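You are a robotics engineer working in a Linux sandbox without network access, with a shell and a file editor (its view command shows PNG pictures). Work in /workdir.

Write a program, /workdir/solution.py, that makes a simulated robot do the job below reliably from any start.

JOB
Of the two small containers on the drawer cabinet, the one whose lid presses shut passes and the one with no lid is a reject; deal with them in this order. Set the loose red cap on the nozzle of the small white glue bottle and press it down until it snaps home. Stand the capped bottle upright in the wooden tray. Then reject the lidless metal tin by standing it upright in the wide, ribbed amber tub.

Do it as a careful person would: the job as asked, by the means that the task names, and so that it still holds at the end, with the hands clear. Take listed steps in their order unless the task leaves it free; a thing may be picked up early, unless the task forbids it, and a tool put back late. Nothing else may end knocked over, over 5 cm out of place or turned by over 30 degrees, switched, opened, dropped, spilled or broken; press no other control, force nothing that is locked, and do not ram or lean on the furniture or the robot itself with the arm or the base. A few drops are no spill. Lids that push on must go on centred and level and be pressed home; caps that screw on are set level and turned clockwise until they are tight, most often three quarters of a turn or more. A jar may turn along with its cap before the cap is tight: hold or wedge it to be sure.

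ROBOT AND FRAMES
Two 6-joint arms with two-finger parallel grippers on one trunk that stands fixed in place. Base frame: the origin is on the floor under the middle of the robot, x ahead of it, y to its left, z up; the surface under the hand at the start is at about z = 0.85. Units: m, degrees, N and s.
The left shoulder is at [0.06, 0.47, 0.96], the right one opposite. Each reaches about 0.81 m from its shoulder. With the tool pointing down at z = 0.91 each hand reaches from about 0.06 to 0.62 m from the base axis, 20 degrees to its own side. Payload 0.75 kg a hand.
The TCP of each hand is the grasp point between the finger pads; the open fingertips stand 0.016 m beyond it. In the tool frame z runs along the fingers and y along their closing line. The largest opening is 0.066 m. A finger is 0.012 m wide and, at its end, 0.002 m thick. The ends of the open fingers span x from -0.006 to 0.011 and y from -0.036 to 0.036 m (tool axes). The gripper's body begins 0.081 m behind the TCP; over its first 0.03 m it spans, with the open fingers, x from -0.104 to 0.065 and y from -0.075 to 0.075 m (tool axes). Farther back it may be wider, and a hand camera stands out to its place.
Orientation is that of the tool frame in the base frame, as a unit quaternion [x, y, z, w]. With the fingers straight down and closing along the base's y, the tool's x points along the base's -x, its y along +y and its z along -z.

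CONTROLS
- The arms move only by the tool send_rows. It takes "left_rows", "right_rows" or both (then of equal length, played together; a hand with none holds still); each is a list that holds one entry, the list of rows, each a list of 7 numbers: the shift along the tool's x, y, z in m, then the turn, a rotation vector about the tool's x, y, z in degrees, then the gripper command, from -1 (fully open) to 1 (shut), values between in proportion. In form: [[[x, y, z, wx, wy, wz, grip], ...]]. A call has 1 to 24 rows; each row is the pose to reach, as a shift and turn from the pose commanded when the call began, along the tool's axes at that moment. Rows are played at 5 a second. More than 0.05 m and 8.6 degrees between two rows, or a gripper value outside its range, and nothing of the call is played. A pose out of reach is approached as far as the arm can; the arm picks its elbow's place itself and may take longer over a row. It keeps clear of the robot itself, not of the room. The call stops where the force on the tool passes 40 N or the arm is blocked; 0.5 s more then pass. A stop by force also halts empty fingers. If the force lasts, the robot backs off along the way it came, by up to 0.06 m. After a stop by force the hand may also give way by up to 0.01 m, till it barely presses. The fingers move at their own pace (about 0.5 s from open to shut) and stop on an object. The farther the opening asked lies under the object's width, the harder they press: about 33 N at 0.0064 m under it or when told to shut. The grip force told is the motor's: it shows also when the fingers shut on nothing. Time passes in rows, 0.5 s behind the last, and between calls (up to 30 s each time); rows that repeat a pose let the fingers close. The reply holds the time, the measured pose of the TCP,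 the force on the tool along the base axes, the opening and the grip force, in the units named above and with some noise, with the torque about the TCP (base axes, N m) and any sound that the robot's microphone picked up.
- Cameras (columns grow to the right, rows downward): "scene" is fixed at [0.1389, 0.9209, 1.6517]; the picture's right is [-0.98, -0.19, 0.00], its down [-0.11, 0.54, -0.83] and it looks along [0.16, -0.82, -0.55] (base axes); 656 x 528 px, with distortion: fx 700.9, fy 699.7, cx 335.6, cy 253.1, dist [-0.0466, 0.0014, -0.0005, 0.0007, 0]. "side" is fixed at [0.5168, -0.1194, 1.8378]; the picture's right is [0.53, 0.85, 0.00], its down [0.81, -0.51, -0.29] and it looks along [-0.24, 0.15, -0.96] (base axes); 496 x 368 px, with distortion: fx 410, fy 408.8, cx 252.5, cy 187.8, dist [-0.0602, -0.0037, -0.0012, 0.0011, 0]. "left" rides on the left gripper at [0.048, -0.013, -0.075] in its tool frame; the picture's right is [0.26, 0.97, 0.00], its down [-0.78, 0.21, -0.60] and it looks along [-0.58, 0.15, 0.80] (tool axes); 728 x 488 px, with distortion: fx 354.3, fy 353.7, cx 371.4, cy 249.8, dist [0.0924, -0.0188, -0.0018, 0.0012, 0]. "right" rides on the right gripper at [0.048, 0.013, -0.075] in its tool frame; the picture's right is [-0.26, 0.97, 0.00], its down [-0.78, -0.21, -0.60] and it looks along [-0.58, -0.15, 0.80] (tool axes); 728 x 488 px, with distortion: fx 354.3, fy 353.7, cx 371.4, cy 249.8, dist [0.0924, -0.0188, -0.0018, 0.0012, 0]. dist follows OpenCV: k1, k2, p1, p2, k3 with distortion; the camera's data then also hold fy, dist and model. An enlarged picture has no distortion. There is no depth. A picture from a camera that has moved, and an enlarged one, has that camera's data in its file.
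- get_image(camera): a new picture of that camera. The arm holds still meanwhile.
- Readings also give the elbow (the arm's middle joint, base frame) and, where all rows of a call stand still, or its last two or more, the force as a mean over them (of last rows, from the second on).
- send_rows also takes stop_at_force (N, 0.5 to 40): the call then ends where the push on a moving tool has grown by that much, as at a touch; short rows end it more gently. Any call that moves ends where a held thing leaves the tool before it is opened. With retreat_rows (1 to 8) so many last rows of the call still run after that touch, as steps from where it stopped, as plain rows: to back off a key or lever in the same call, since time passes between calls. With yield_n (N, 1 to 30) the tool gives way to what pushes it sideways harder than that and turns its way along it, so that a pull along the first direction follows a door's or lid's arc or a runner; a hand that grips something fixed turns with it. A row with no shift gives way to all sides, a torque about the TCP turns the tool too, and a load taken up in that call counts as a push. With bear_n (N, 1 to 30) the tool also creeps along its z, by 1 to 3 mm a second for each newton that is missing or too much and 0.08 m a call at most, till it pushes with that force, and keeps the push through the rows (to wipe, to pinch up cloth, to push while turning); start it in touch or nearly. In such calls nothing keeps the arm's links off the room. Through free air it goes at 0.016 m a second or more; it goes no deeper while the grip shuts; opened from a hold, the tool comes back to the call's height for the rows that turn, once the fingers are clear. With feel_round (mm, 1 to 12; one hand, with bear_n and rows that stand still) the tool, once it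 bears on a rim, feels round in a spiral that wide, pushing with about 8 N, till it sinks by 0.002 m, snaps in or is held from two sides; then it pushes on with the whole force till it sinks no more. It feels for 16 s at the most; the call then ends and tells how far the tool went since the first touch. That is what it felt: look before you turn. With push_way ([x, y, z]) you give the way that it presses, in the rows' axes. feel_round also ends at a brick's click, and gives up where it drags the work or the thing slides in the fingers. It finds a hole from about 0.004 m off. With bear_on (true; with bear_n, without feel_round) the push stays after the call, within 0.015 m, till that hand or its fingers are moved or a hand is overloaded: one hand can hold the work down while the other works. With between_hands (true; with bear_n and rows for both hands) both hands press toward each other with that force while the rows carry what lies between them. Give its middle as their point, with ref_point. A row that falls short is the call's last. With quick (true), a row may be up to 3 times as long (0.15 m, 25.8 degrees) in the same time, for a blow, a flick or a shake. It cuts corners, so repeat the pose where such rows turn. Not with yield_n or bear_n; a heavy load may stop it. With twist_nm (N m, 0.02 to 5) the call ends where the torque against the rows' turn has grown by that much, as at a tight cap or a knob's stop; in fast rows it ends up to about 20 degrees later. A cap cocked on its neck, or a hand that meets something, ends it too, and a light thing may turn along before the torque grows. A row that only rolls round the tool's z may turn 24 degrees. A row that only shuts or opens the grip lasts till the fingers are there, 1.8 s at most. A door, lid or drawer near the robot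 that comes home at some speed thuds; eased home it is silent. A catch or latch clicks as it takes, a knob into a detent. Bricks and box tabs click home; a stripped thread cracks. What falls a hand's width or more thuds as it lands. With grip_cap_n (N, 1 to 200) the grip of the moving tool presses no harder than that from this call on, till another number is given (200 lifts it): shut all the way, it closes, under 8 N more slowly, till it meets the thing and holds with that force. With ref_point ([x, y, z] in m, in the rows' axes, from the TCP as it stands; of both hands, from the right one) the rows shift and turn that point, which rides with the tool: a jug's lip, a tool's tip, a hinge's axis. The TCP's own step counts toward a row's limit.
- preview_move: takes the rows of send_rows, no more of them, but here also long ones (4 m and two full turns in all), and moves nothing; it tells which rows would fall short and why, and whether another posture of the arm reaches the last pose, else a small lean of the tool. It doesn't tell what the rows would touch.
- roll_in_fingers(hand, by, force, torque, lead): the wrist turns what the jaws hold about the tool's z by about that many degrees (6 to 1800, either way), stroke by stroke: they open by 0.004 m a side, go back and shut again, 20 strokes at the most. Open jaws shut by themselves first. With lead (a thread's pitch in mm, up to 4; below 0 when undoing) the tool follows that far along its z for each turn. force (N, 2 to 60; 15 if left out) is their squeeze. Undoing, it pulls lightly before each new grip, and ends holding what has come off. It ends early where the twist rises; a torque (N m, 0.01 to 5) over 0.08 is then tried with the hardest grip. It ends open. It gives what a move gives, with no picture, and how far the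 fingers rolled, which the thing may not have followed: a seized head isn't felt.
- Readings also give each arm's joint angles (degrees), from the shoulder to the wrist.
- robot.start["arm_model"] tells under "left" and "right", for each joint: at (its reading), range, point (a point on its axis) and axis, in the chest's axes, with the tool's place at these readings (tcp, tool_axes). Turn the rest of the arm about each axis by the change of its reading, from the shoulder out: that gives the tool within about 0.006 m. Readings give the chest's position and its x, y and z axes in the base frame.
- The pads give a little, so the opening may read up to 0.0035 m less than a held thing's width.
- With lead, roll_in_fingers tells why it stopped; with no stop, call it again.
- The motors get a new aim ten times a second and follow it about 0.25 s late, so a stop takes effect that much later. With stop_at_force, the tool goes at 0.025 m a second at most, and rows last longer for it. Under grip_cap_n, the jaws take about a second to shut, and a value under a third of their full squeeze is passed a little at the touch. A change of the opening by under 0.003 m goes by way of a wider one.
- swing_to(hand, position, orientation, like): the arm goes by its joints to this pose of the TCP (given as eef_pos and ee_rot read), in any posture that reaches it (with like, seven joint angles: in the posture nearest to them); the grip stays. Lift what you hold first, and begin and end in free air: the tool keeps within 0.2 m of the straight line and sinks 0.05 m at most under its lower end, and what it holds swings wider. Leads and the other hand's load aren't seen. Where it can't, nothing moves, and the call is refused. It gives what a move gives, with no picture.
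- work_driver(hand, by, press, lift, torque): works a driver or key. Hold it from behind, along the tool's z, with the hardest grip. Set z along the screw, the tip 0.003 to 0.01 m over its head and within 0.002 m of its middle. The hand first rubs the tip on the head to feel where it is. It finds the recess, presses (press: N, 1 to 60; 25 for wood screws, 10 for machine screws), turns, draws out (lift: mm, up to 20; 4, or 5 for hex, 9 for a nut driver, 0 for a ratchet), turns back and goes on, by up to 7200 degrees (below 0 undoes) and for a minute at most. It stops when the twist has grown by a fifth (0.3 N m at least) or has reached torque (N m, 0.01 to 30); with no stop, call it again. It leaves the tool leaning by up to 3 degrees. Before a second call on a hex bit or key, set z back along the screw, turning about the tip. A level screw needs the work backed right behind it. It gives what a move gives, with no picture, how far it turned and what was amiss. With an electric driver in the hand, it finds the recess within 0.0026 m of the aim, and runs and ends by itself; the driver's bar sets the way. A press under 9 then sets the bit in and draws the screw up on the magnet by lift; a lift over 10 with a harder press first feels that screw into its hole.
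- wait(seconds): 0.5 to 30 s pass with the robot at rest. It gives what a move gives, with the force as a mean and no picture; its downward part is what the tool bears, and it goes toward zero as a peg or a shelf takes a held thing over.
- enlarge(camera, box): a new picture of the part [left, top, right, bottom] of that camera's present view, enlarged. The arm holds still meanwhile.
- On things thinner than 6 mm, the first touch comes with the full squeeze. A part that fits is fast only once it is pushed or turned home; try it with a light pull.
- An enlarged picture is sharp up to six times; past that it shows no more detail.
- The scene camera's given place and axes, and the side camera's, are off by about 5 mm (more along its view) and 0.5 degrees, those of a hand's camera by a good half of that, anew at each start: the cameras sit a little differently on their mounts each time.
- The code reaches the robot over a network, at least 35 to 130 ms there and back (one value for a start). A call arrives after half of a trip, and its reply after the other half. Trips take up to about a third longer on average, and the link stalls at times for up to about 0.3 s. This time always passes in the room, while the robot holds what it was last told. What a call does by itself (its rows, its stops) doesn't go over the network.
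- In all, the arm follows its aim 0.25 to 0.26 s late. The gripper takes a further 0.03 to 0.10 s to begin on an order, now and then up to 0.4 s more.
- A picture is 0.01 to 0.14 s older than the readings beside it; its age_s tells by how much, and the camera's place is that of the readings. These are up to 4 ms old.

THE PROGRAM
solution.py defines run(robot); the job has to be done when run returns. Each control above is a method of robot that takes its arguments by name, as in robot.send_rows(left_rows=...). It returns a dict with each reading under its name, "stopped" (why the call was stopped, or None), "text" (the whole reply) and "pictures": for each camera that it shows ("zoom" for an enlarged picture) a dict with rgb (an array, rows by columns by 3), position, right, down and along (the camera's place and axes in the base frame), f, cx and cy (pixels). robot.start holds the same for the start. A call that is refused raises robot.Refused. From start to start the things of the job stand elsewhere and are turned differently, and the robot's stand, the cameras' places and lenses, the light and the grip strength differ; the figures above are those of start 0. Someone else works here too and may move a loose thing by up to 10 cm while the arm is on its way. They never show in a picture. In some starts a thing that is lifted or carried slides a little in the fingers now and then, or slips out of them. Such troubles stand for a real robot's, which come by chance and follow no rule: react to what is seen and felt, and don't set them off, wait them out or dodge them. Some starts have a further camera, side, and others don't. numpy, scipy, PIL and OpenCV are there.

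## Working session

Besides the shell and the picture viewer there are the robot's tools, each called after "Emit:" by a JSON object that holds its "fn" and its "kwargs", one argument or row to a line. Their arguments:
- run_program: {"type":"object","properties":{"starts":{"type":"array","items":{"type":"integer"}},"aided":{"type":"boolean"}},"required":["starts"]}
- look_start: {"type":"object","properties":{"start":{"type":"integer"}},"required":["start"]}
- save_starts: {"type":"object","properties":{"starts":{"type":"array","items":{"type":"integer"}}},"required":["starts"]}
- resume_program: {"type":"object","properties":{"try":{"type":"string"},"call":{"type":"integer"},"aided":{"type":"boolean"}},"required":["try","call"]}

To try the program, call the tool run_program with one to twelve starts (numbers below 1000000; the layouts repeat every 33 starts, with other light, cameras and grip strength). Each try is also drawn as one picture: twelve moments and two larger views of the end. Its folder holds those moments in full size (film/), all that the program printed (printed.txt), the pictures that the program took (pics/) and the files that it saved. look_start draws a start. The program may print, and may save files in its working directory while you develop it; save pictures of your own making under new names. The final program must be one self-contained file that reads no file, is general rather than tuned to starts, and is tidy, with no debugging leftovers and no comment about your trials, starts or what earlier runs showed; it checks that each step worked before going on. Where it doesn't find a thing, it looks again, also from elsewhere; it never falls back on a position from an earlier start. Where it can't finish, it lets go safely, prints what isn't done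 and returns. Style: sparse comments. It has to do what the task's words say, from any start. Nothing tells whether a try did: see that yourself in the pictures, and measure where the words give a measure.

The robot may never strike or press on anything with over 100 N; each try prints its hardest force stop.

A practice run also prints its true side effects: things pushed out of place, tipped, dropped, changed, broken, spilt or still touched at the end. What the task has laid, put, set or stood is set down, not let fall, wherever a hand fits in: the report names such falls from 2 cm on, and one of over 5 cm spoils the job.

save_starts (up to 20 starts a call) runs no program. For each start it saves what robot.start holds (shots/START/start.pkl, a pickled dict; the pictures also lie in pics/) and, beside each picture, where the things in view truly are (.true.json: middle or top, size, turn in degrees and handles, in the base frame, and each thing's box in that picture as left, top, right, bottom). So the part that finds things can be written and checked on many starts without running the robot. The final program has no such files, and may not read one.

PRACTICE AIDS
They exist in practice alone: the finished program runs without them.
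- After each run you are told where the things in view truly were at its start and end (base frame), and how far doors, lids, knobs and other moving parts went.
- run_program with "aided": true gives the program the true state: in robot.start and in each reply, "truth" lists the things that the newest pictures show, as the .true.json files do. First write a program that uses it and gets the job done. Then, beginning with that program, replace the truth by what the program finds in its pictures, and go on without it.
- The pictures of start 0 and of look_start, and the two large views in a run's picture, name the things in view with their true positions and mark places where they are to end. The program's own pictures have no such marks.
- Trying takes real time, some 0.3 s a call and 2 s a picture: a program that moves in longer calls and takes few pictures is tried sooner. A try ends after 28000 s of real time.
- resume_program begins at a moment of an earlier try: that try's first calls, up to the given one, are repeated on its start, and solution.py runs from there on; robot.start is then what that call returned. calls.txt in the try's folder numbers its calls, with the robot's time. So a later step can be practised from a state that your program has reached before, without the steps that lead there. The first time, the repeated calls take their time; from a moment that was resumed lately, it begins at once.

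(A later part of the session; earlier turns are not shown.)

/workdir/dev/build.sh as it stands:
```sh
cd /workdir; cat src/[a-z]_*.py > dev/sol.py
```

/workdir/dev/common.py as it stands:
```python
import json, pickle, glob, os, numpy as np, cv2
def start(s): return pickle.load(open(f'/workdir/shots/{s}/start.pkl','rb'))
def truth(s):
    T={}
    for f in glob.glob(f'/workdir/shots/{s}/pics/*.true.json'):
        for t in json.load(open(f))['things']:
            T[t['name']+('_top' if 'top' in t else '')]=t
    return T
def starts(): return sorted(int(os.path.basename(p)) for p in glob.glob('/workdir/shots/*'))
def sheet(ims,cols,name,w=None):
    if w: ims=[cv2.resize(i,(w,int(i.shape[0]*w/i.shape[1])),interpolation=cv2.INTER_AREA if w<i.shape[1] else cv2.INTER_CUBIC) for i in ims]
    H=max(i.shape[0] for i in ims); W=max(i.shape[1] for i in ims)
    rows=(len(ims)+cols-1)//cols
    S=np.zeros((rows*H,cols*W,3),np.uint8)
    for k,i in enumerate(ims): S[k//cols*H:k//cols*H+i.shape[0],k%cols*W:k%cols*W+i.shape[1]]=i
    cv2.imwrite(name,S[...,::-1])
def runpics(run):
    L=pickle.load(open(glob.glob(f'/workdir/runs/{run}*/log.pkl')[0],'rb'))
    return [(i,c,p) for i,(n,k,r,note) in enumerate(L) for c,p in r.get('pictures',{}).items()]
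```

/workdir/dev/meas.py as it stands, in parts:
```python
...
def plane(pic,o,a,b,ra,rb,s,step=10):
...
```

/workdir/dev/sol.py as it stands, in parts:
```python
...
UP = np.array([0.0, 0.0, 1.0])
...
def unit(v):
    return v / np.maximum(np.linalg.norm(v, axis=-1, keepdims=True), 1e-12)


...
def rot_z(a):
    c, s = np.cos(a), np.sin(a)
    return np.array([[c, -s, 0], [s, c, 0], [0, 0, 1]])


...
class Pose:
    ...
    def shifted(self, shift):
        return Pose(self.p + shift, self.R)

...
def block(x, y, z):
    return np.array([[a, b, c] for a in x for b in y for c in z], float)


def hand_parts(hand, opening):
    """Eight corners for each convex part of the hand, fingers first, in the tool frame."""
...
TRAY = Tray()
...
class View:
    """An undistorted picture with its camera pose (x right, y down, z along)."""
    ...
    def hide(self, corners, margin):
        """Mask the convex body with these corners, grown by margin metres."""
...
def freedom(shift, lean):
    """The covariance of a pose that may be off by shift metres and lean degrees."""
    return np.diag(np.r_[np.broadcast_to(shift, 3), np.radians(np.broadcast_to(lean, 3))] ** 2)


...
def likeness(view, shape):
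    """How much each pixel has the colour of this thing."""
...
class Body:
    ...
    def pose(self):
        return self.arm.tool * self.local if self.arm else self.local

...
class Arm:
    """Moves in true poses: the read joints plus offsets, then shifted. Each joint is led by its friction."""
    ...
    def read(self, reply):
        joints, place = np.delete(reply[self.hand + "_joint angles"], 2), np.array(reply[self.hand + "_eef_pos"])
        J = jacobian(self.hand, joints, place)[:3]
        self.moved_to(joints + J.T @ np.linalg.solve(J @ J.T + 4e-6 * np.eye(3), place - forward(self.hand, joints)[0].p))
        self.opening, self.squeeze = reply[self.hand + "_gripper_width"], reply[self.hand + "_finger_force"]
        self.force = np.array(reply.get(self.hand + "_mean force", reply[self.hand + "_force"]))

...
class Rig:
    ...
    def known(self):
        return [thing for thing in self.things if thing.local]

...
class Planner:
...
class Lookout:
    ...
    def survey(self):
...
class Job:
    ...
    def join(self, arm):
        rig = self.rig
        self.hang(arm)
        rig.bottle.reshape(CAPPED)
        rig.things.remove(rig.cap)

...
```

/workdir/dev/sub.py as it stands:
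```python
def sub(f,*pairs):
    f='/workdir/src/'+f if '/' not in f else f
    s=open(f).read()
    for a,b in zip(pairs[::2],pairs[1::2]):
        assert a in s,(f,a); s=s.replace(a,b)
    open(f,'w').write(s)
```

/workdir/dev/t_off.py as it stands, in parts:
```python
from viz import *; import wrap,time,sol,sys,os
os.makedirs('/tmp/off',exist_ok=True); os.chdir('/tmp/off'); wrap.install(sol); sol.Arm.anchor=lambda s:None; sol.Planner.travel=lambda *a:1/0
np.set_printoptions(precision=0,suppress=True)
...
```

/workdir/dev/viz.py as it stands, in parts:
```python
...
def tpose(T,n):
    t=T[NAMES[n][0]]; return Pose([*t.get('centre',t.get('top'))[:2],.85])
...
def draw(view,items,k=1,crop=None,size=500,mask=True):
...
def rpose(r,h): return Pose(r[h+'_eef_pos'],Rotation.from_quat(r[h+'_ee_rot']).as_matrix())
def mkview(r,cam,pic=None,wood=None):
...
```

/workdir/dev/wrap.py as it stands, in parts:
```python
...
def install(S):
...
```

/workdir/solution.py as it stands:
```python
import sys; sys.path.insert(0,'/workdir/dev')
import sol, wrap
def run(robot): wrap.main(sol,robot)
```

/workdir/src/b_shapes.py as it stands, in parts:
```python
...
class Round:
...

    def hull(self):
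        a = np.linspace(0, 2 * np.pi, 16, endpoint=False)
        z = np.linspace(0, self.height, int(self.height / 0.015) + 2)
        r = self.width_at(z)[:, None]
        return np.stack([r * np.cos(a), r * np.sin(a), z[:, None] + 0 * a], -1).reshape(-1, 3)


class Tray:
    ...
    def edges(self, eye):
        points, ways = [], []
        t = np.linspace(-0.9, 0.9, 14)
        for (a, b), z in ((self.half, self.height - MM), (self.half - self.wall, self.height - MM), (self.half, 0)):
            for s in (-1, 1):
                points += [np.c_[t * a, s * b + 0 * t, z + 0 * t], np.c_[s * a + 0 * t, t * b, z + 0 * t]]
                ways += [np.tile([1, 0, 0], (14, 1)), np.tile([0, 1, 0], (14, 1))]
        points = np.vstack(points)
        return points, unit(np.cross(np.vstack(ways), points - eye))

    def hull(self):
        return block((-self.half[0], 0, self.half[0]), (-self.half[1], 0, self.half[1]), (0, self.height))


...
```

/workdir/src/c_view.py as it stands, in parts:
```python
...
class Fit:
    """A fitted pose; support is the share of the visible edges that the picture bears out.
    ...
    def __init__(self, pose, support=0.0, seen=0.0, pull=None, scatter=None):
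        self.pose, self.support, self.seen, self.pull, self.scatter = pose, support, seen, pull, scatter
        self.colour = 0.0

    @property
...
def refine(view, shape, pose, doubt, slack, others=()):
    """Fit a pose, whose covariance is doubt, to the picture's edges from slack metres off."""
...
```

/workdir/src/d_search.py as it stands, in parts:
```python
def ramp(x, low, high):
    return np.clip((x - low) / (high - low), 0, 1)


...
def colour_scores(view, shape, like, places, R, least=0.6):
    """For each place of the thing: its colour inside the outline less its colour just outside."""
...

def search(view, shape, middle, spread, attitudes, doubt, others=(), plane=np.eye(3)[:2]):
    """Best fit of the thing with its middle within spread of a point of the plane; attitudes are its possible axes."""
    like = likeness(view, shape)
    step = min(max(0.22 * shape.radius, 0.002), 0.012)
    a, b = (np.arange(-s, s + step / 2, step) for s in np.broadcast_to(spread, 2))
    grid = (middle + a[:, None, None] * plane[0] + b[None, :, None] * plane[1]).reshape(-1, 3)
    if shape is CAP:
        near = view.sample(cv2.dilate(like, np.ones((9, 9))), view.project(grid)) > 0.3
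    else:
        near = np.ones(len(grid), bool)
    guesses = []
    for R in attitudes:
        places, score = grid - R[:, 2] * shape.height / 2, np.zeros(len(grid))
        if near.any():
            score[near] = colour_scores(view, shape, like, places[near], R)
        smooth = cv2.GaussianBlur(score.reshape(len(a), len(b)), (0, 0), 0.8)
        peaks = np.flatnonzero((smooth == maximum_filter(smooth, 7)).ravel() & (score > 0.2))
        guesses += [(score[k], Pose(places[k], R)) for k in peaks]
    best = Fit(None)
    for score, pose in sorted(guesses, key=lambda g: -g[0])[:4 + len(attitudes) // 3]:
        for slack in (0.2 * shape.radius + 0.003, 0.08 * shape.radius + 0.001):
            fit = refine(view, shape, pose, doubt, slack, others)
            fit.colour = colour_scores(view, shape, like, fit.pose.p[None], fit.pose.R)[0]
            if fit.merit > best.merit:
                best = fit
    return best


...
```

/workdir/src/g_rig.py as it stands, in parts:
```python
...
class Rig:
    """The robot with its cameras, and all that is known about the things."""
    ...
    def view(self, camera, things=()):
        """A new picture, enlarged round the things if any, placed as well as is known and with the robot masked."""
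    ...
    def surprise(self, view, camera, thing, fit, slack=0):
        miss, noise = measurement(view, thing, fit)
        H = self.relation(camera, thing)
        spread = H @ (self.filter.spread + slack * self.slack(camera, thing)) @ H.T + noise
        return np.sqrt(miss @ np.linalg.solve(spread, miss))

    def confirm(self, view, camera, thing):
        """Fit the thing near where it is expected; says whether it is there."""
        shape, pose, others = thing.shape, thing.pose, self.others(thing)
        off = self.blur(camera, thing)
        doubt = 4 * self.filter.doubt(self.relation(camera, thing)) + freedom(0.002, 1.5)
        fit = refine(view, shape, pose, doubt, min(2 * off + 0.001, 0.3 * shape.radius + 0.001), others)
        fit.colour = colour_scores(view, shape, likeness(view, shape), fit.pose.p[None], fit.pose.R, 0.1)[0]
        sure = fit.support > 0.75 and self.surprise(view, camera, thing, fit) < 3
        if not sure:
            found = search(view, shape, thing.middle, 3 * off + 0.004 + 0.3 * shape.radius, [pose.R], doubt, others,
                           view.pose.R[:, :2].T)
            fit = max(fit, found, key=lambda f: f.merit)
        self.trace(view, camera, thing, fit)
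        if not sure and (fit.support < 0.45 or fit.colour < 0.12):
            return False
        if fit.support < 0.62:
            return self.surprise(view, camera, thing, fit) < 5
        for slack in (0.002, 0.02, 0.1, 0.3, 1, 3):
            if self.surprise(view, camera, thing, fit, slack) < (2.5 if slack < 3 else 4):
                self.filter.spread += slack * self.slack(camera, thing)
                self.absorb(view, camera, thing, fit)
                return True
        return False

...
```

```bash
cd /workdir/dev && cat > t_sv.py <<'EOF'
from viz import *; import wrap,time,sol,sys,os
os.makedirs('/tmp/off',exist_ok=True); os.chdir('/tmp/off'); wrap.install(sol); sol.Arm.anchor=lambda s:None; sol.Planner.travel=lambda *a:1/0
np.set_printoptions(precision=1,suppress=True)
class R: pass
s=int(sys.argv[1]); r=R(); r.start=start(s); r.Refused=Exception
job=Job(wrap.Log(r)); rig=job.rig
try: job.eyes.survey()
except ZeroDivisionError: pass
print(open('log.txt').read().replace('  ',' ').replace('  ',' ')); print(*[f"{n}{((x.pose.p-tpose(truth(s),n).p)*1e3)[:2]}" for x in rig.known() for n in [x.shape.name]])
sheet([cv2.imread(f)[...,::-1] for f in sorted(glob.glob('tr/000_*'))],2,f'/workdir/v/s{s}.png',700); os.system('rm tr/*')
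EOF
rm -f /tmp/off/tr/*; python t_sv.py 2; python t_sv.py 21
```

```text
[0] >> survey t=1
 [0] scene f638 tub s0.87 c0.88 v1.00 at [503.7 73.1 909.3] [0. 0. 1.]
 [0] scene f638 tray s0.56 c0.63 v0.91 at [ 388.4 -229.9 862.9] [0. 0. 1.]
 [0] scene f638 tin s0.79 c0.95 v1.00 at [344.8 92.8 903.1] [-0. -0. 1.]
 [0] scene f638 bottle s0.72 c1.00 v1.00 at [ 459.2 -106.4 903.3] [-0. 0. 1.]
 [0] scene f638 cap s1.00 c0.98 v1.00 at [289.6 -7.1 857.1] [0. 0. 1.]
 [0] side f366 tub s0.79 c0.97 v1.00 miss [4.6 8. 6. ] [-0.1 -0.6 0.1] z0.8
 [0] side f366 tray s0.63 c0.54 v0.77 miss [ -2.2 -31.1 17.9] [1.7 3.8 0.1] z4.2
 [0] side f366 tin s0.88 c0.88 v1.00 miss [ 0.9 4.3 -8.7] [-2.1 -0.1 -0.1] z1.0
 [0] side f366 bottle s0.76 c0.98 v1.00 miss [ 1.2 5.8 -13.5] [ 6.4 -1.2 -0.1] z2.5
 [0] side f366 cap s1.00 c0.81 v1.00 miss [ -6.6 15.9 -53.3] [ 2.6 1.1 -0. ] z0.6
 [0] left f354 tub s0.84 c0.99 v0.99 miss [ 5.4 -0.5 7.9] [-0.8 -1.7 0.5] z0.7
 [0] left f354 tin s0.71 c0.99 v1.00 miss [-1.6 -1.6 -1.4] [-0.4 -0.4 1.3] z0.7
 [0] left f354 cap s0.84 c1.00 v1.00 miss [ 4.2 -4.2 -22. ] [1.1 1.1 0.3] z0.9
 [0] right f354 tray s0.48 c0.73 v0.92 miss [-20.7 15.6 23.1] [-0.9 -3.5 0.5] z2.9
 [0] right f354 bottle s0.65 c1.00 v0.63 miss [-9.3 -2.9 2.3] [ 2.3 -1.4 1. ] z1.2
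[0] << survey None 

tub[-4.5 -6. ] tray[-28.5  -9.6] tin[-4.5 -5.5] bottle[-5.2 -5.5] cap[-4.5 -4.9]
[0] >> survey t=1
 [0] scene f701 tub s0.89 c0.98 v1.00 at [475.8 72.2 901.6] [ 0. -0. 1.]
 [0] scene f701 tray s0.71 c0.86 v0.81 at [ 423.7 -281.7 871.5] [0. 0. 1.]
 [0] scene f701 tin s0.96 c0.71 v1.00 at [300.4 96.3 898.6] [-0. -0. 1.]
 [0] scene f701 bottle s0.84 c0.99 v0.72 at [ 444.6 -108.5 903. ] [ 0. -0. 1.]
 [0] scene f701 cap s0.87 c0.88 v1.00 at [296.2 -43.8 860.3] [-0. 0. 1.]
 [0] side f468 tub s0.80 c0.97 v1.00 miss [ -5.1 -14. 10.3] [-0.7 0.1 0. ] z0.7
 [0] side f468 tray s0.89 c0.80 v1.00 miss [ -7.6 8.1 -57.2] [ 1.9 -0.3 -0.6] z2.6
 [0] side f468 tin s0.70 c0.65 v0.96 miss [-1. 1.2 -4.5] [-1.7 -0.3 -0.4] z0.5
 [0] side f468 bottle s0.91 c0.99 v1.00 miss [ -0.8 11.3 -66.5] [ 8.2 1.6 -0.1] z3.8
 [0] left f354 tub s0.86 c0.96 v0.66 miss [-8. -8.3 -4.4] [-2.4 2.6 1.2] z1.0
 [0] left f354 tin s0.78 c0.89 v1.00 miss [ 9.2 9.5 -4. ] [ 7.7 -7.2 0.2] z6.8
 [0] left f354 cap s1.00 c1.00 v0.55 miss [-20.3 -33.2 5.5] [-4.2 10. 0.5] z3.6
 [0] right f354 tray s0.79 c0.94 v0.84 miss [20.3 -0.9 5.9] [-3.6 -3.7 1.3] z1.6
 [0] right f354 bottle s0.70 c1.00 v1.00 miss [ 3.8 4.5 -10.2] [ 0.4 -5.1 4.4] z3.4
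 [0] right f354 cap s1.00 c1.00 v0.55 miss [ 1.1 19.1 -19.1] [-2.7 5.3 0.2] z1.0
[0] << survey None 

tub[-14.   -5.5] tray[-10.6  -3.2] tin[-22.7  -9.4] bottle[-19.2 -12.7] cap[-16.1  -7.3]
```

```bash
cd /workdir/dev && python -c "
import cv2,numpy as np
a=cv2.imread('../v/s2.png'); b=cv2.imread('../v/s21.png'); h=max(len(a),len(b)); o=np.zeros((h,2800,3),np.uint8); o[:len(a),:1400]=a; o[:len(b),1400:]=b; cv2.imwrite('../v/a.png',cv2.resize(o,None,fx=.7,fy=.7,interpolation=cv2.INTER_AREA))"
```

```text
(no output)
```

View /workdir/v/a.png

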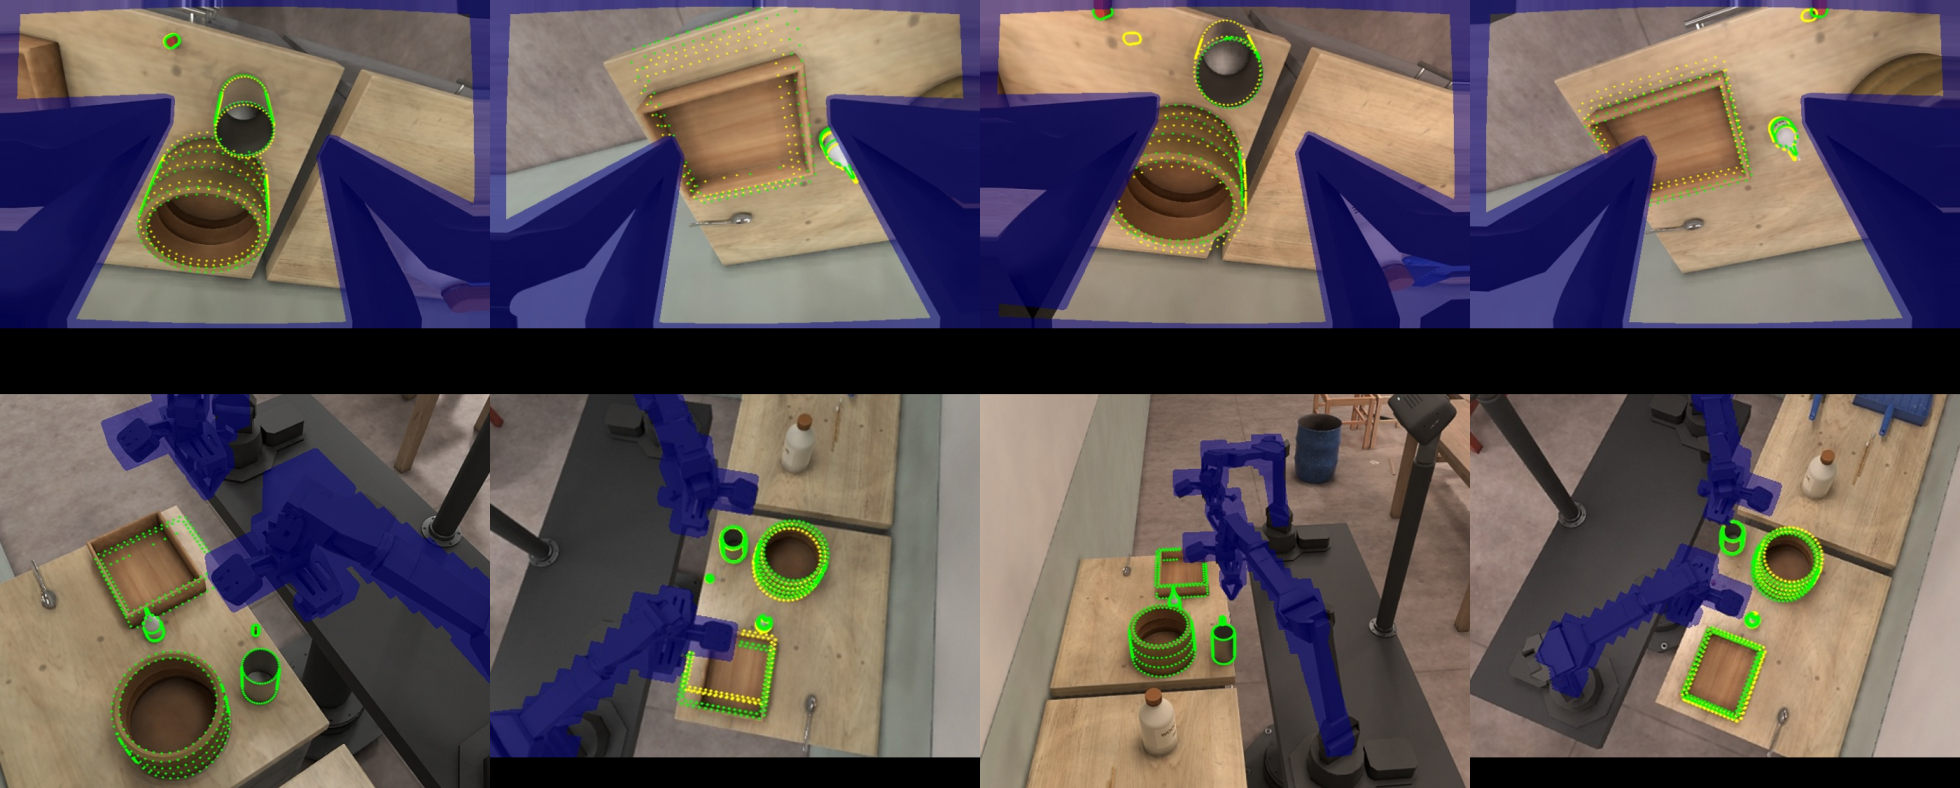

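```bash
cd /workdir/dev && python - <<'EOF'
from sub import sub
sub('d_search.py',
'''def search(view, shape, middle, spread, attitudes, doubt, others=(), plane=np.eye(3)[:2]):''',
'''def search(view, shape, middle, spread, attitudes, doubt, others, plane=np.eye(3)[:2], judge=lambda fit: fit.merit):''',
'''    best = Fit(None)
    for score, pose in sorted(guesses, key=lambda g: -g[0])[:4 + len(attitudes) // 3]:
        for slack in (0.2 * shape.radius + 0.003, 0.08 * shape.radius + 0.001):
            fit = refine(view, shape, pose, doubt, slack, others)
            fit.colour = colour_scores(view, shape, like, fit.pose.p[None], fit.pose.R)[0]
            if fit.merit > best.merit:
                best = fit
    return best
''','''
    def fitted(pose, slack):
        fit = refine(view, shape, pose, doubt, slack * shape.radius + 0.002, others)
        fit.colour = colour_scores(view, shape, like, fit.pose.p[None], fit.pose.R)[0]
        fit.guess = Pose(fit.pose(shape.height / 2 * UP) - pose.axis * shape.height / 2, pose.R)
        return fit

    guesses = sorted(guesses, key=lambda guess: -guess[0])[:4 + len(attitudes) // 3]
    best = max((fitted(pose, slack) for _, pose in guesses for slack in (0.2, 0.07)), key=judge, default=Fit(None))
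    if 0.3 < best.support < 0.85:
        hops = [0.17 * shape.radius * (np.cos(a) * plane[0] + np.sin(a) * plane[1]) for a in np.arange(8) * np.pi / 4]
        best = max([best] + [fitted(best.guess.shifted(hop), 0.07) for hop in hops], key=judge)
    return best
''')
sub('c_view.py','''        self.colour = 0.0
''','''        self.colour, self.guess = 0.0, pose
''')
sub('g_rig.py',
'''        sure = fit.support > 0.75 and self.surprise(view, camera, thing, fit) < 3
''','''        surprise = lambda fit, slack=0: self.surprise(view, camera, thing, fit, slack) if fit.support else np.inf
        judge = lambda fit: fit.merit * (1 - 0.4 * ramp(surprise(fit), 2, 7))
        sure = fit.support > 0.78 and surprise(fit) < 3
''',
'''                           view.pose.R[:, :2].T)
            fit = max(fit, found, key=lambda f: f.merit)
''','''                           view.pose.R[:, :2].T, judge)
            fit = max(fit, found, key=judge)
''',
'''        if fit.support < 0.62:
            return self.surprise(view, camera, thing, fit) < 5
''','''        if fit.support < 0.62 + 0.18 * ramp(surprise(fit), 2.5, 6):
            return surprise(fit) < 4
''',
'''            if self.surprise(view, camera, thing, fit, slack) < (2.5''','''            if surprise(fit, slack) < (2.5''')
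open('t_sv2.py','w').write('''from viz import *; import wrap,time,sol,sys,os
sol.Arm.anchor=lambda s:None; sol.Planner.travel=lambda *a:1/0
class R: pass
def one(s):
    log=[]
    def trace(rig,view,camera,thing,fit):
        z=rig.surprise(view,camera,thing,fit) if thing.local and fit.support else 0
        if fit.support<.62 or z>3: log.append(f'{camera.name[:2]}:{thing.shape.name} {fit.support:.2f} z{z:.0f}')
    sol.Rig.trace=trace
    r=R(); r.start=start(s); r.Refused=Exception; t=time.time(); job=Job(r); rig=job.rig
    try: job.eyes.survey()
    except ZeroDivisionError: log.append('uncal')
    e=np.array([(x.pose.p-tpose(truth(s),x.shape.name).p)[:2] for x in rig.known()])*1e3; m=np.median(e,0)
    return f"{s} {time.time()-t:.0f}s {np.linalg.norm(m):.0f} {np.linalg.norm(e-m,axis=1).round().astype(int)} "+', '.join(log)
from multiprocessing import Pool
for l in Pool(2).imap(one,map(int,sys.argv[1:])): print(l)
''')
EOF
sh build.sh; export OMP_NUM_THREADS=1; python t_sv2.py $(seq 0 22)
```

```text
0 21s 1 [1 2 1 0 0] 
1 23s 6 [1 2 0 1 1] ri:tub 0.00 z0, ri:tray 0.59 z2
2 24s 5 [ 0 29  0  1  1] sc:tray 0.56 z0, si:tray 0.72 z4, ri:tray 0.48 z3
3 17s 2 [1 3 3 1 0] le:tin 0.88 z5
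4 17s 2 [0 1 0 1 0] 
5 23s 2 [1 4 0 0 0] sc:tray 0.52 z0, uncal
6 24s 3 [1 2 1 0 0] sc:tray 0.49 z0
7 17s 3 [1 1 0 1 0] si:tin 0.62 z1
8 19s 2 [ 0 11  0  0  0] ri:tray 0.58 z2
9 21s 8 [1 0 6 0] sc:tin 0.24 z0, si:bottle 0.57 z2, le:bottle 0.46 z4
10 24s 4 [1 1 1 7 0] ri:bottle 0.81 z3
11 16s 5 [1 2 0 1 0] 
12 22s 8 [1 7 1 0 1] 
13 17s 5 [1 1 1 1 1] 
14 15s 4 [ 1 11  2  2  1] sc:tray 0.61 z0
15 23s 3 [1 1 0 1 0] sc:tray 0.61 z0
16 22s 1 [1 3 0 1 0] ri:tray 0.62 z1
17 17s 4 [2 0 0 1 0] si:bottle 0.91 z4, ri:tray 0.62 z2
18 21s 3 [1 0 1 2 0] ri:tray 0.58 z2
19 19s 2 [0 2 1 1 0] ri:tray 0.60 z2
20 19s 2 [1 0 0 1 1] si:bottle 0.77 z3, ri:tub 0.00 z0
21 19s 4 [1 2 0 1 1] si:bottle 0.91 z4
22 20s 7 [7 3 0 2 1] le:bottle 0.62 z4, ri:tray 0.57 z2
```

```bash
cd /workdir/dev && cat > t_tray.py <<'EOF'
from viz import *
ims=[]
for s,cam in ((2,'scene'),(2,'side'),(2,'right'),(6,'scene'),(8,'scene'),(8,'right')):
    r=start(s); v=mkview(r,cam) if cam!='right' else View(r['pictures'][cam]); t=truth(s)['wooden tray']; p=Pose([*t['centre'][:2],.85],rot_z(np.radians(t['yaw']-90)))
    if cam=='right':
        for part in hand_parts('right',.066)[:2]: v.hide(rpose(r,'right')(part),.003)
    best=max((refine(v,TRAY,p.shifted([a,b,0]),freedom([.02,.02,.012],[3,3,5]) if cam=='right' else freedom([.02,.02,.004],[.3,.3,5]),sl) for sl in (.01,.025) for a in (-.015,0,.015) for b in (-.015,0,.015)),key=lambda f:f.support)
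    print(s,cam,t['size'],t['yaw'],round(best.support,2),(best.pose.p-p.p)*1e3,colour_scores(v,TRAY,likeness(v,TRAY),best.pose.p[None],best.pose.R))
    ims.append(draw(v,[(TRAY,best.pose)],crop=(TRAY,p),size=600,mask=False))
sheet(ims,3,'/workdir/v/a.png')
EOF
python t_tray.py
```

```text
2 scene [0.21, 0.17, 0.05] 90.0 0.53 [-12.66  -5.93  -4.76] [0.83]
2 side [0.21, 0.17, 0.05] 90.0 0.89 [ 0.34  3.21 -2.16] [0.75]
2 right [0.21, 0.17, 0.05] 90.0 0.63 [-9.07 -3.28  5.28] [0.89]
6 scene [0.21, 0.17, 0.05] 90.0 0.44 [-3.9  10.58 -1.45] [0.69]
8 scene [0.21, 0.17, 0.05] 90.0 0.6 [-1.09 -4.25 -3.14] [0.78]
8 right [0.21, 0.17, 0.05] 90.0 0.6 [ 1.89 -9.5  -6.05] [0.96]
```

View /workdir/v/a.png

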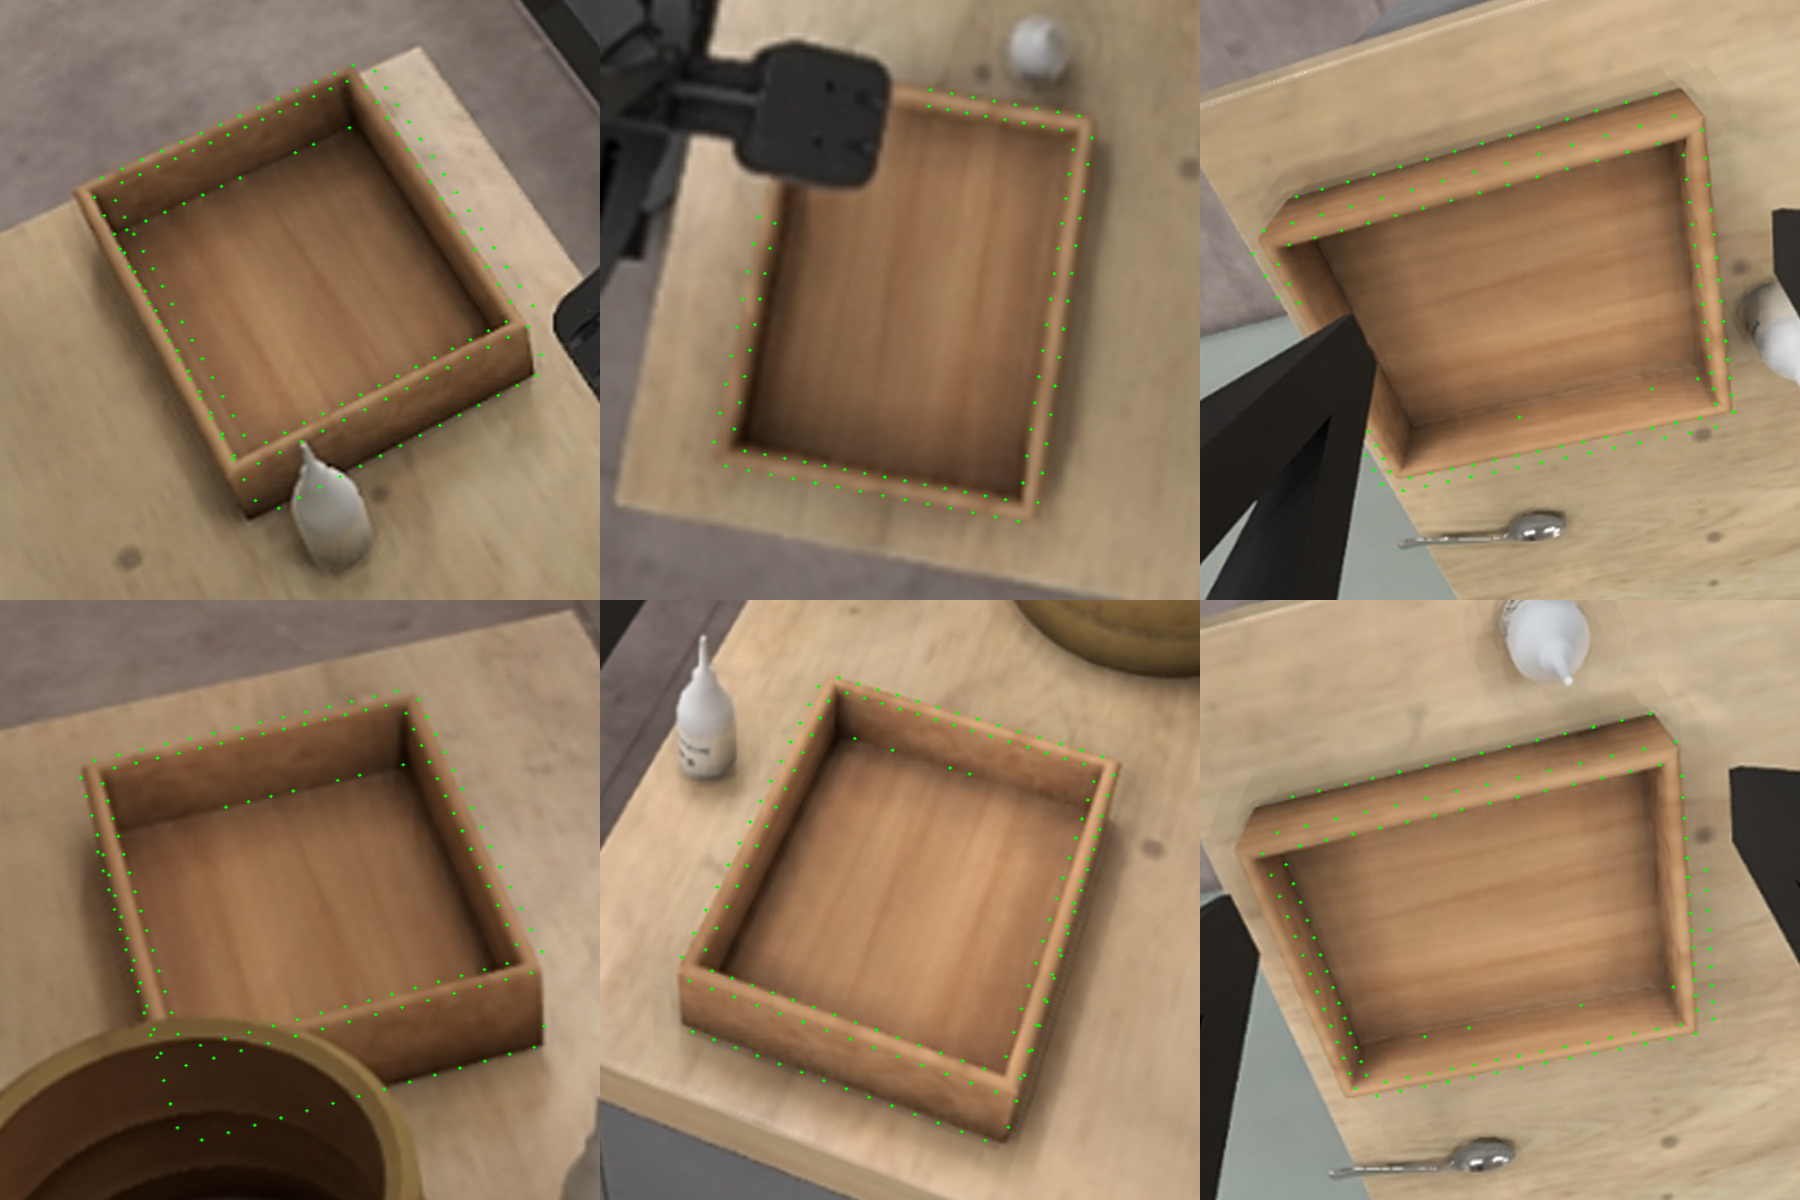

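```bash
cd /workdir/dev && python - <<'EOF'
s=open('/workdir/src/b_shapes.py').read()
a=s.index('        points, ways = [], []\n        t = np.linspace(-0.9'); b=s.index('    def hull(self):\n        return block((-self.half')
s=s[:a]+'''        """The outlines of the rounded rims, and the feet of the walls that face the eye."""
        points, normals = [], []
        for out in np.vstack([np.eye(3)[:2], -np.eye(3)[:2]]):
            along = np.cross(UP, out)
            foot = (out + np.linspace(-0.9, 0.9, 20)[:, None] * along) * np.r_[self.half, 0]
            rim = foot - self.wall / 2 * out + (self.height - self.wall / 2) * UP
            lines = [(rim, -self.wall / 2), (rim, self.wall / 2)] + [(foot, 0)] * int((eye - foot[0]) @ out > 0)
            for line, rounding in lines:
                normal = unit(np.cross(along, line - eye))
                ok = rounding * normal[:, 2] >= 0
                points.append((line + rounding * normal)[ok])
                normals.append(normal[ok])
        return np.vstack(points), np.vstack(normals)

'''+s[b:]
open('/workdir/src/b_shapes.py','w').write(s)
open('t_tray2.py','w').write('''from viz import *
D=[]
for s in range(0,23):
    r=start(s); t=truth(s)['wooden tray']; p=Pose([*t['centre'][:2],.85],rot_z(np.radians(t['yaw']-90))); others=[(SH[n],tpose(truth(s),n)) for n in ('tub','bottle')]
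    for cam in ('scene','right'):
        v=mkview(r,cam) if cam!='right' else View(r['pictures'][cam])
        if cam=='right':
            for part in hand_parts('right',.066)[:2]: v.hide(rpose(r,'right')(part),.003)
        dbt=freedom([.02,.02,.012],[3,3,5]) if cam=='right' else freedom([.02,.02,.004],[.3,.3,5])
        best=max((refine(v,TRAY,p.shifted([a,b,0]),dbt,.015,others) for a in (-.012,0,.012) for b in (-.012,0,.012)),key=lambda f:f.support)
        D.append((v,best.pose,dbt,others)); print(f'{best.support:.2f}',end=' ')
print()
def sc(): return np.mean([refine(v,TRAY,p,d,.004,o).support for v,p,d,o in D]).round(3)
print(sc())
for k,vals in (('wall',(.006,.007,.008,.01)),('height',(.048,.052)),('half',[np.array([.085,.105])+d for d in (-.002,-.001,.001)])):
    old=getattr(TRAY,k)
    for x in vals: setattr(TRAY,k,x); print(k,x*1e3,sc())
    setattr(TRAY,k,old)
''')
EOF
sh build.sh; python t_tray2.py
```

```text
0.80 0.90 0.90 0.85 0.80 0.88 0.88 0.96 0.83 1.00 0.83 0.97 0.75 0.35 Traceback (most recent call last):
  File "/workdir/dev/t_tray2.py", line 4, in <module>
    r=start(s); t=truth(s)['wooden tray']; p=Pose([*t['centre'][:2],.85],rot_z(np.radians(t['yaw']-90))); others=[(SH[n],tpose(truth(s),n)) for n in ('tub','bottle')]
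                  ~~~~~~~~^^^^^^^^^^^^^^^
KeyError: 'wooden tray'
```

```bash
cd /workdir && ls -la . src dev && wc -l src/*.py && cat dev/final.py dev/build.sh dev/stub.sh
```

```text
.:
total 52
drwxr-xr-x 11 agent agent 4096 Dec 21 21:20 .
drwxr-xr-x 22 root  root  4096 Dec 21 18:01 ..
drwxr-xr-x  3 agent agent 4096 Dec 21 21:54 dev
drwxr-xr-x  2 agent agent 4096 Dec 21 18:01 pics
drwxr-xr-x 25 agent agent 4096 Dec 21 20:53 runs
drwxr-xr-x 25 agent agent 4096 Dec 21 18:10 shots
-rw-r--r--  1 agent agent  100 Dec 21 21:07 solution.py
drwxr-xr-x  2 agent agent 4096 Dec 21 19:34 src
drwxr-xr-x  2 agent agent 4096 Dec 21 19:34 src_old1
drwxr-xr-x  2 agent agent 4096 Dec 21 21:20 src_old2
drwxr-xr-x  3 agent agent 4096 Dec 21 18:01 start0
drwxr-xr-x  2 agent agent 4096 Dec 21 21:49 v

dev:
total 100260
drwxr-xr-x  3 agent agent      4096 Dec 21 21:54 .
drwxr-xr-x 11 agent agent      4096 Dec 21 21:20 ..
-rw-r--r--  1 agent agent     27668 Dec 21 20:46 C1.pkl
-rw-r--r--  1 agent agent     34423 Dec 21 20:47 C2.pkl
-rw-r--r--  1 agent agent 101336617 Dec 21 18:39 D.pkl
-rw-r--r--  1 agent agent    651365 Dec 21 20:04 F1.pkl
-rw-r--r--  1 agent agent    344813 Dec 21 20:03 F2.pkl
-rw-r--r--  1 agent agent       100 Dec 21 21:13 RUNS
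drwxr-xr-x  2 agent agent      4096 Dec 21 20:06 __pycache__
-rw-r--r--  1 agent agent      4216 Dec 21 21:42 bench.py
-rw-r--r--  1 agent agent        45 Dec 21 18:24 build.sh
-rw-r--r--  1 agent agent      2885 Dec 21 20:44 camtruth.py
-rw-r--r--  1 agent agent      1768 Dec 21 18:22 col.py
-rw-r--r--  1 agent agent      1061 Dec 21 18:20 common.py
-rw-r--r--  1 agent agent      4032 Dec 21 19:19 exp1.py
-rw-r--r--  1 agent agent      1625 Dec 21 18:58 exp2.py
-rw-r--r--  1 agent agent      1290 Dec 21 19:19 exp3.py
-rw-r--r--  1 agent agent       432 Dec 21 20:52 final.py
-rw-r--r--  1 agent agent       716 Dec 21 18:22 fing.py
-rw-r--r--  1 agent agent      3676 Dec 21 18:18 kin.py
-rw-r--r--  1 agent agent       254 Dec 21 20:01 lg.sh
-rw-r--r--  1 agent agent      1566 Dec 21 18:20 meas.py
-rw-r--r--  1 agent agent      1115 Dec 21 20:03 replay.py
-rw-r--r--  1 agent agent       494 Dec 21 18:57 sh.py
-rw-r--r--  1 agent agent      3892 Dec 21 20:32 shapefit.py
-rw-r--r--  1 agent agent     83651 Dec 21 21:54 sol.py
-rw-r--r--  1 agent agent       161 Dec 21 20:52 stub.sh
-rw-r--r--  1 agent agent       202 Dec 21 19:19 sub.py
-rw-r--r--  1 agent agent       632 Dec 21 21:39 t_bench.py
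-rw-r--r--  1 agent agent       900 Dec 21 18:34 t_cam.py
-rw-r--r--  1 agent agent       567 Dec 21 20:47 t_cam2.py
-rw-r--r--  1 agent agent      2442 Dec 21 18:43 t_fing.py
-rw-r--r--  1 agent agent      1115 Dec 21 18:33 t_hand.py
-rw-r--r--  1 agent agent      2477 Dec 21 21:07 t_model.py
-rw-r--r--  1 agent agent      1577 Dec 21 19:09 t_mv.py
-rw-r--r--  1 agent agent      1183 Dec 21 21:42 t_off.py
-rw-r--r--  1 agent agent       681 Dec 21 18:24 t_search.py
-rw-r--r--  1 agent agent       946 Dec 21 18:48 t_stiff.py
-rw-r--r--  1 agent agent       698 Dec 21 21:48 t_sv.py
-rw-r--r--  1 agent agent       904 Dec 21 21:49 t_sv2.py
-rw-r--r--  1 agent agent       877 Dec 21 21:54 t_tray.py
-rw-r--r--  1 agent agent      1099 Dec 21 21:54 t_tray2.py
-rw-r--r--  1 agent agent       373 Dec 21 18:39 t_z.py
-rw-r--r--  1 agent agent       758 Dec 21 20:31 tk.py
-rw-r--r--  1 agent agent      3101 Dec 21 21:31 viz.py
-rw-r--r--  1 agent agent      4340 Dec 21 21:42 wrap.py

src:
total 104
drwxr-xr-x  2 agent agent  4096 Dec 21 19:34 .
drwxr-xr-x 11 agent agent  4096 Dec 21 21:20 ..
-rw-r--r--  1 agent agent  7093 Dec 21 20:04 a_geom.py
-rw-r--r--  1 agent agent  7069 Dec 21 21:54 b_shapes.py
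-rw-r--r--  1 agent agent 10124 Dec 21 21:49 c_view.py
-rw-r--r--  1 agent agent  6297 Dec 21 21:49 d_search.py
-rw-r--r--  1 agent agent  3934 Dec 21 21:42 e_bodies.py
-rw-r--r--  1 agent agent  5853 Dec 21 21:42 f_arm.py
-rw-r--r--  1 agent agent 10876 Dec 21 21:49 g_rig.py
-rw-r--r--  1 agent agent 11657 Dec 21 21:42 h_plan.py
-rw-r--r--  1 agent agent 20748 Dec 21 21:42 i_job.py
  196 src/a_geom.py
  133 src/b_shapes.py
  179 src/c_view.py
  110 src/d_search.py
  107 src/e_bodies.py
  114 src/f_arm.py
  213 src/g_rig.py
  224 src/h_plan.py
  450 src/i_job.py
 1726 total
"""build the self-contained solution.py (dev hooks stripped)"""
import glob,re,sys
s=''.join(open(f).read() for f in sorted(glob.glob('/workdir/src/[a-z]_*.py')))
s=re.sub(r'\n    def (trace|note)\(self, \*a\):\n        pass\n','',s)
s=re.sub(r'\n *self\.(rig\.)?(trace|note)\(.*','',s)
compile(s,'solution.py','exec')
open(sys.argv[1] if len(sys.argv)>1 else '/workdir/solution.py','w').write(s)
print(len(s.splitlines()),'lines')
cd /workdir; cat src/[a-z]_*.py > dev/sol.py
sh /workdir/dev/build.sh
printf "import sys; sys.path.insert(0,'/workdir/dev')\nimport sol, wrap\ndef run(robot): wrap.main(sol,robot)\n" > /workdir/solution.py
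```

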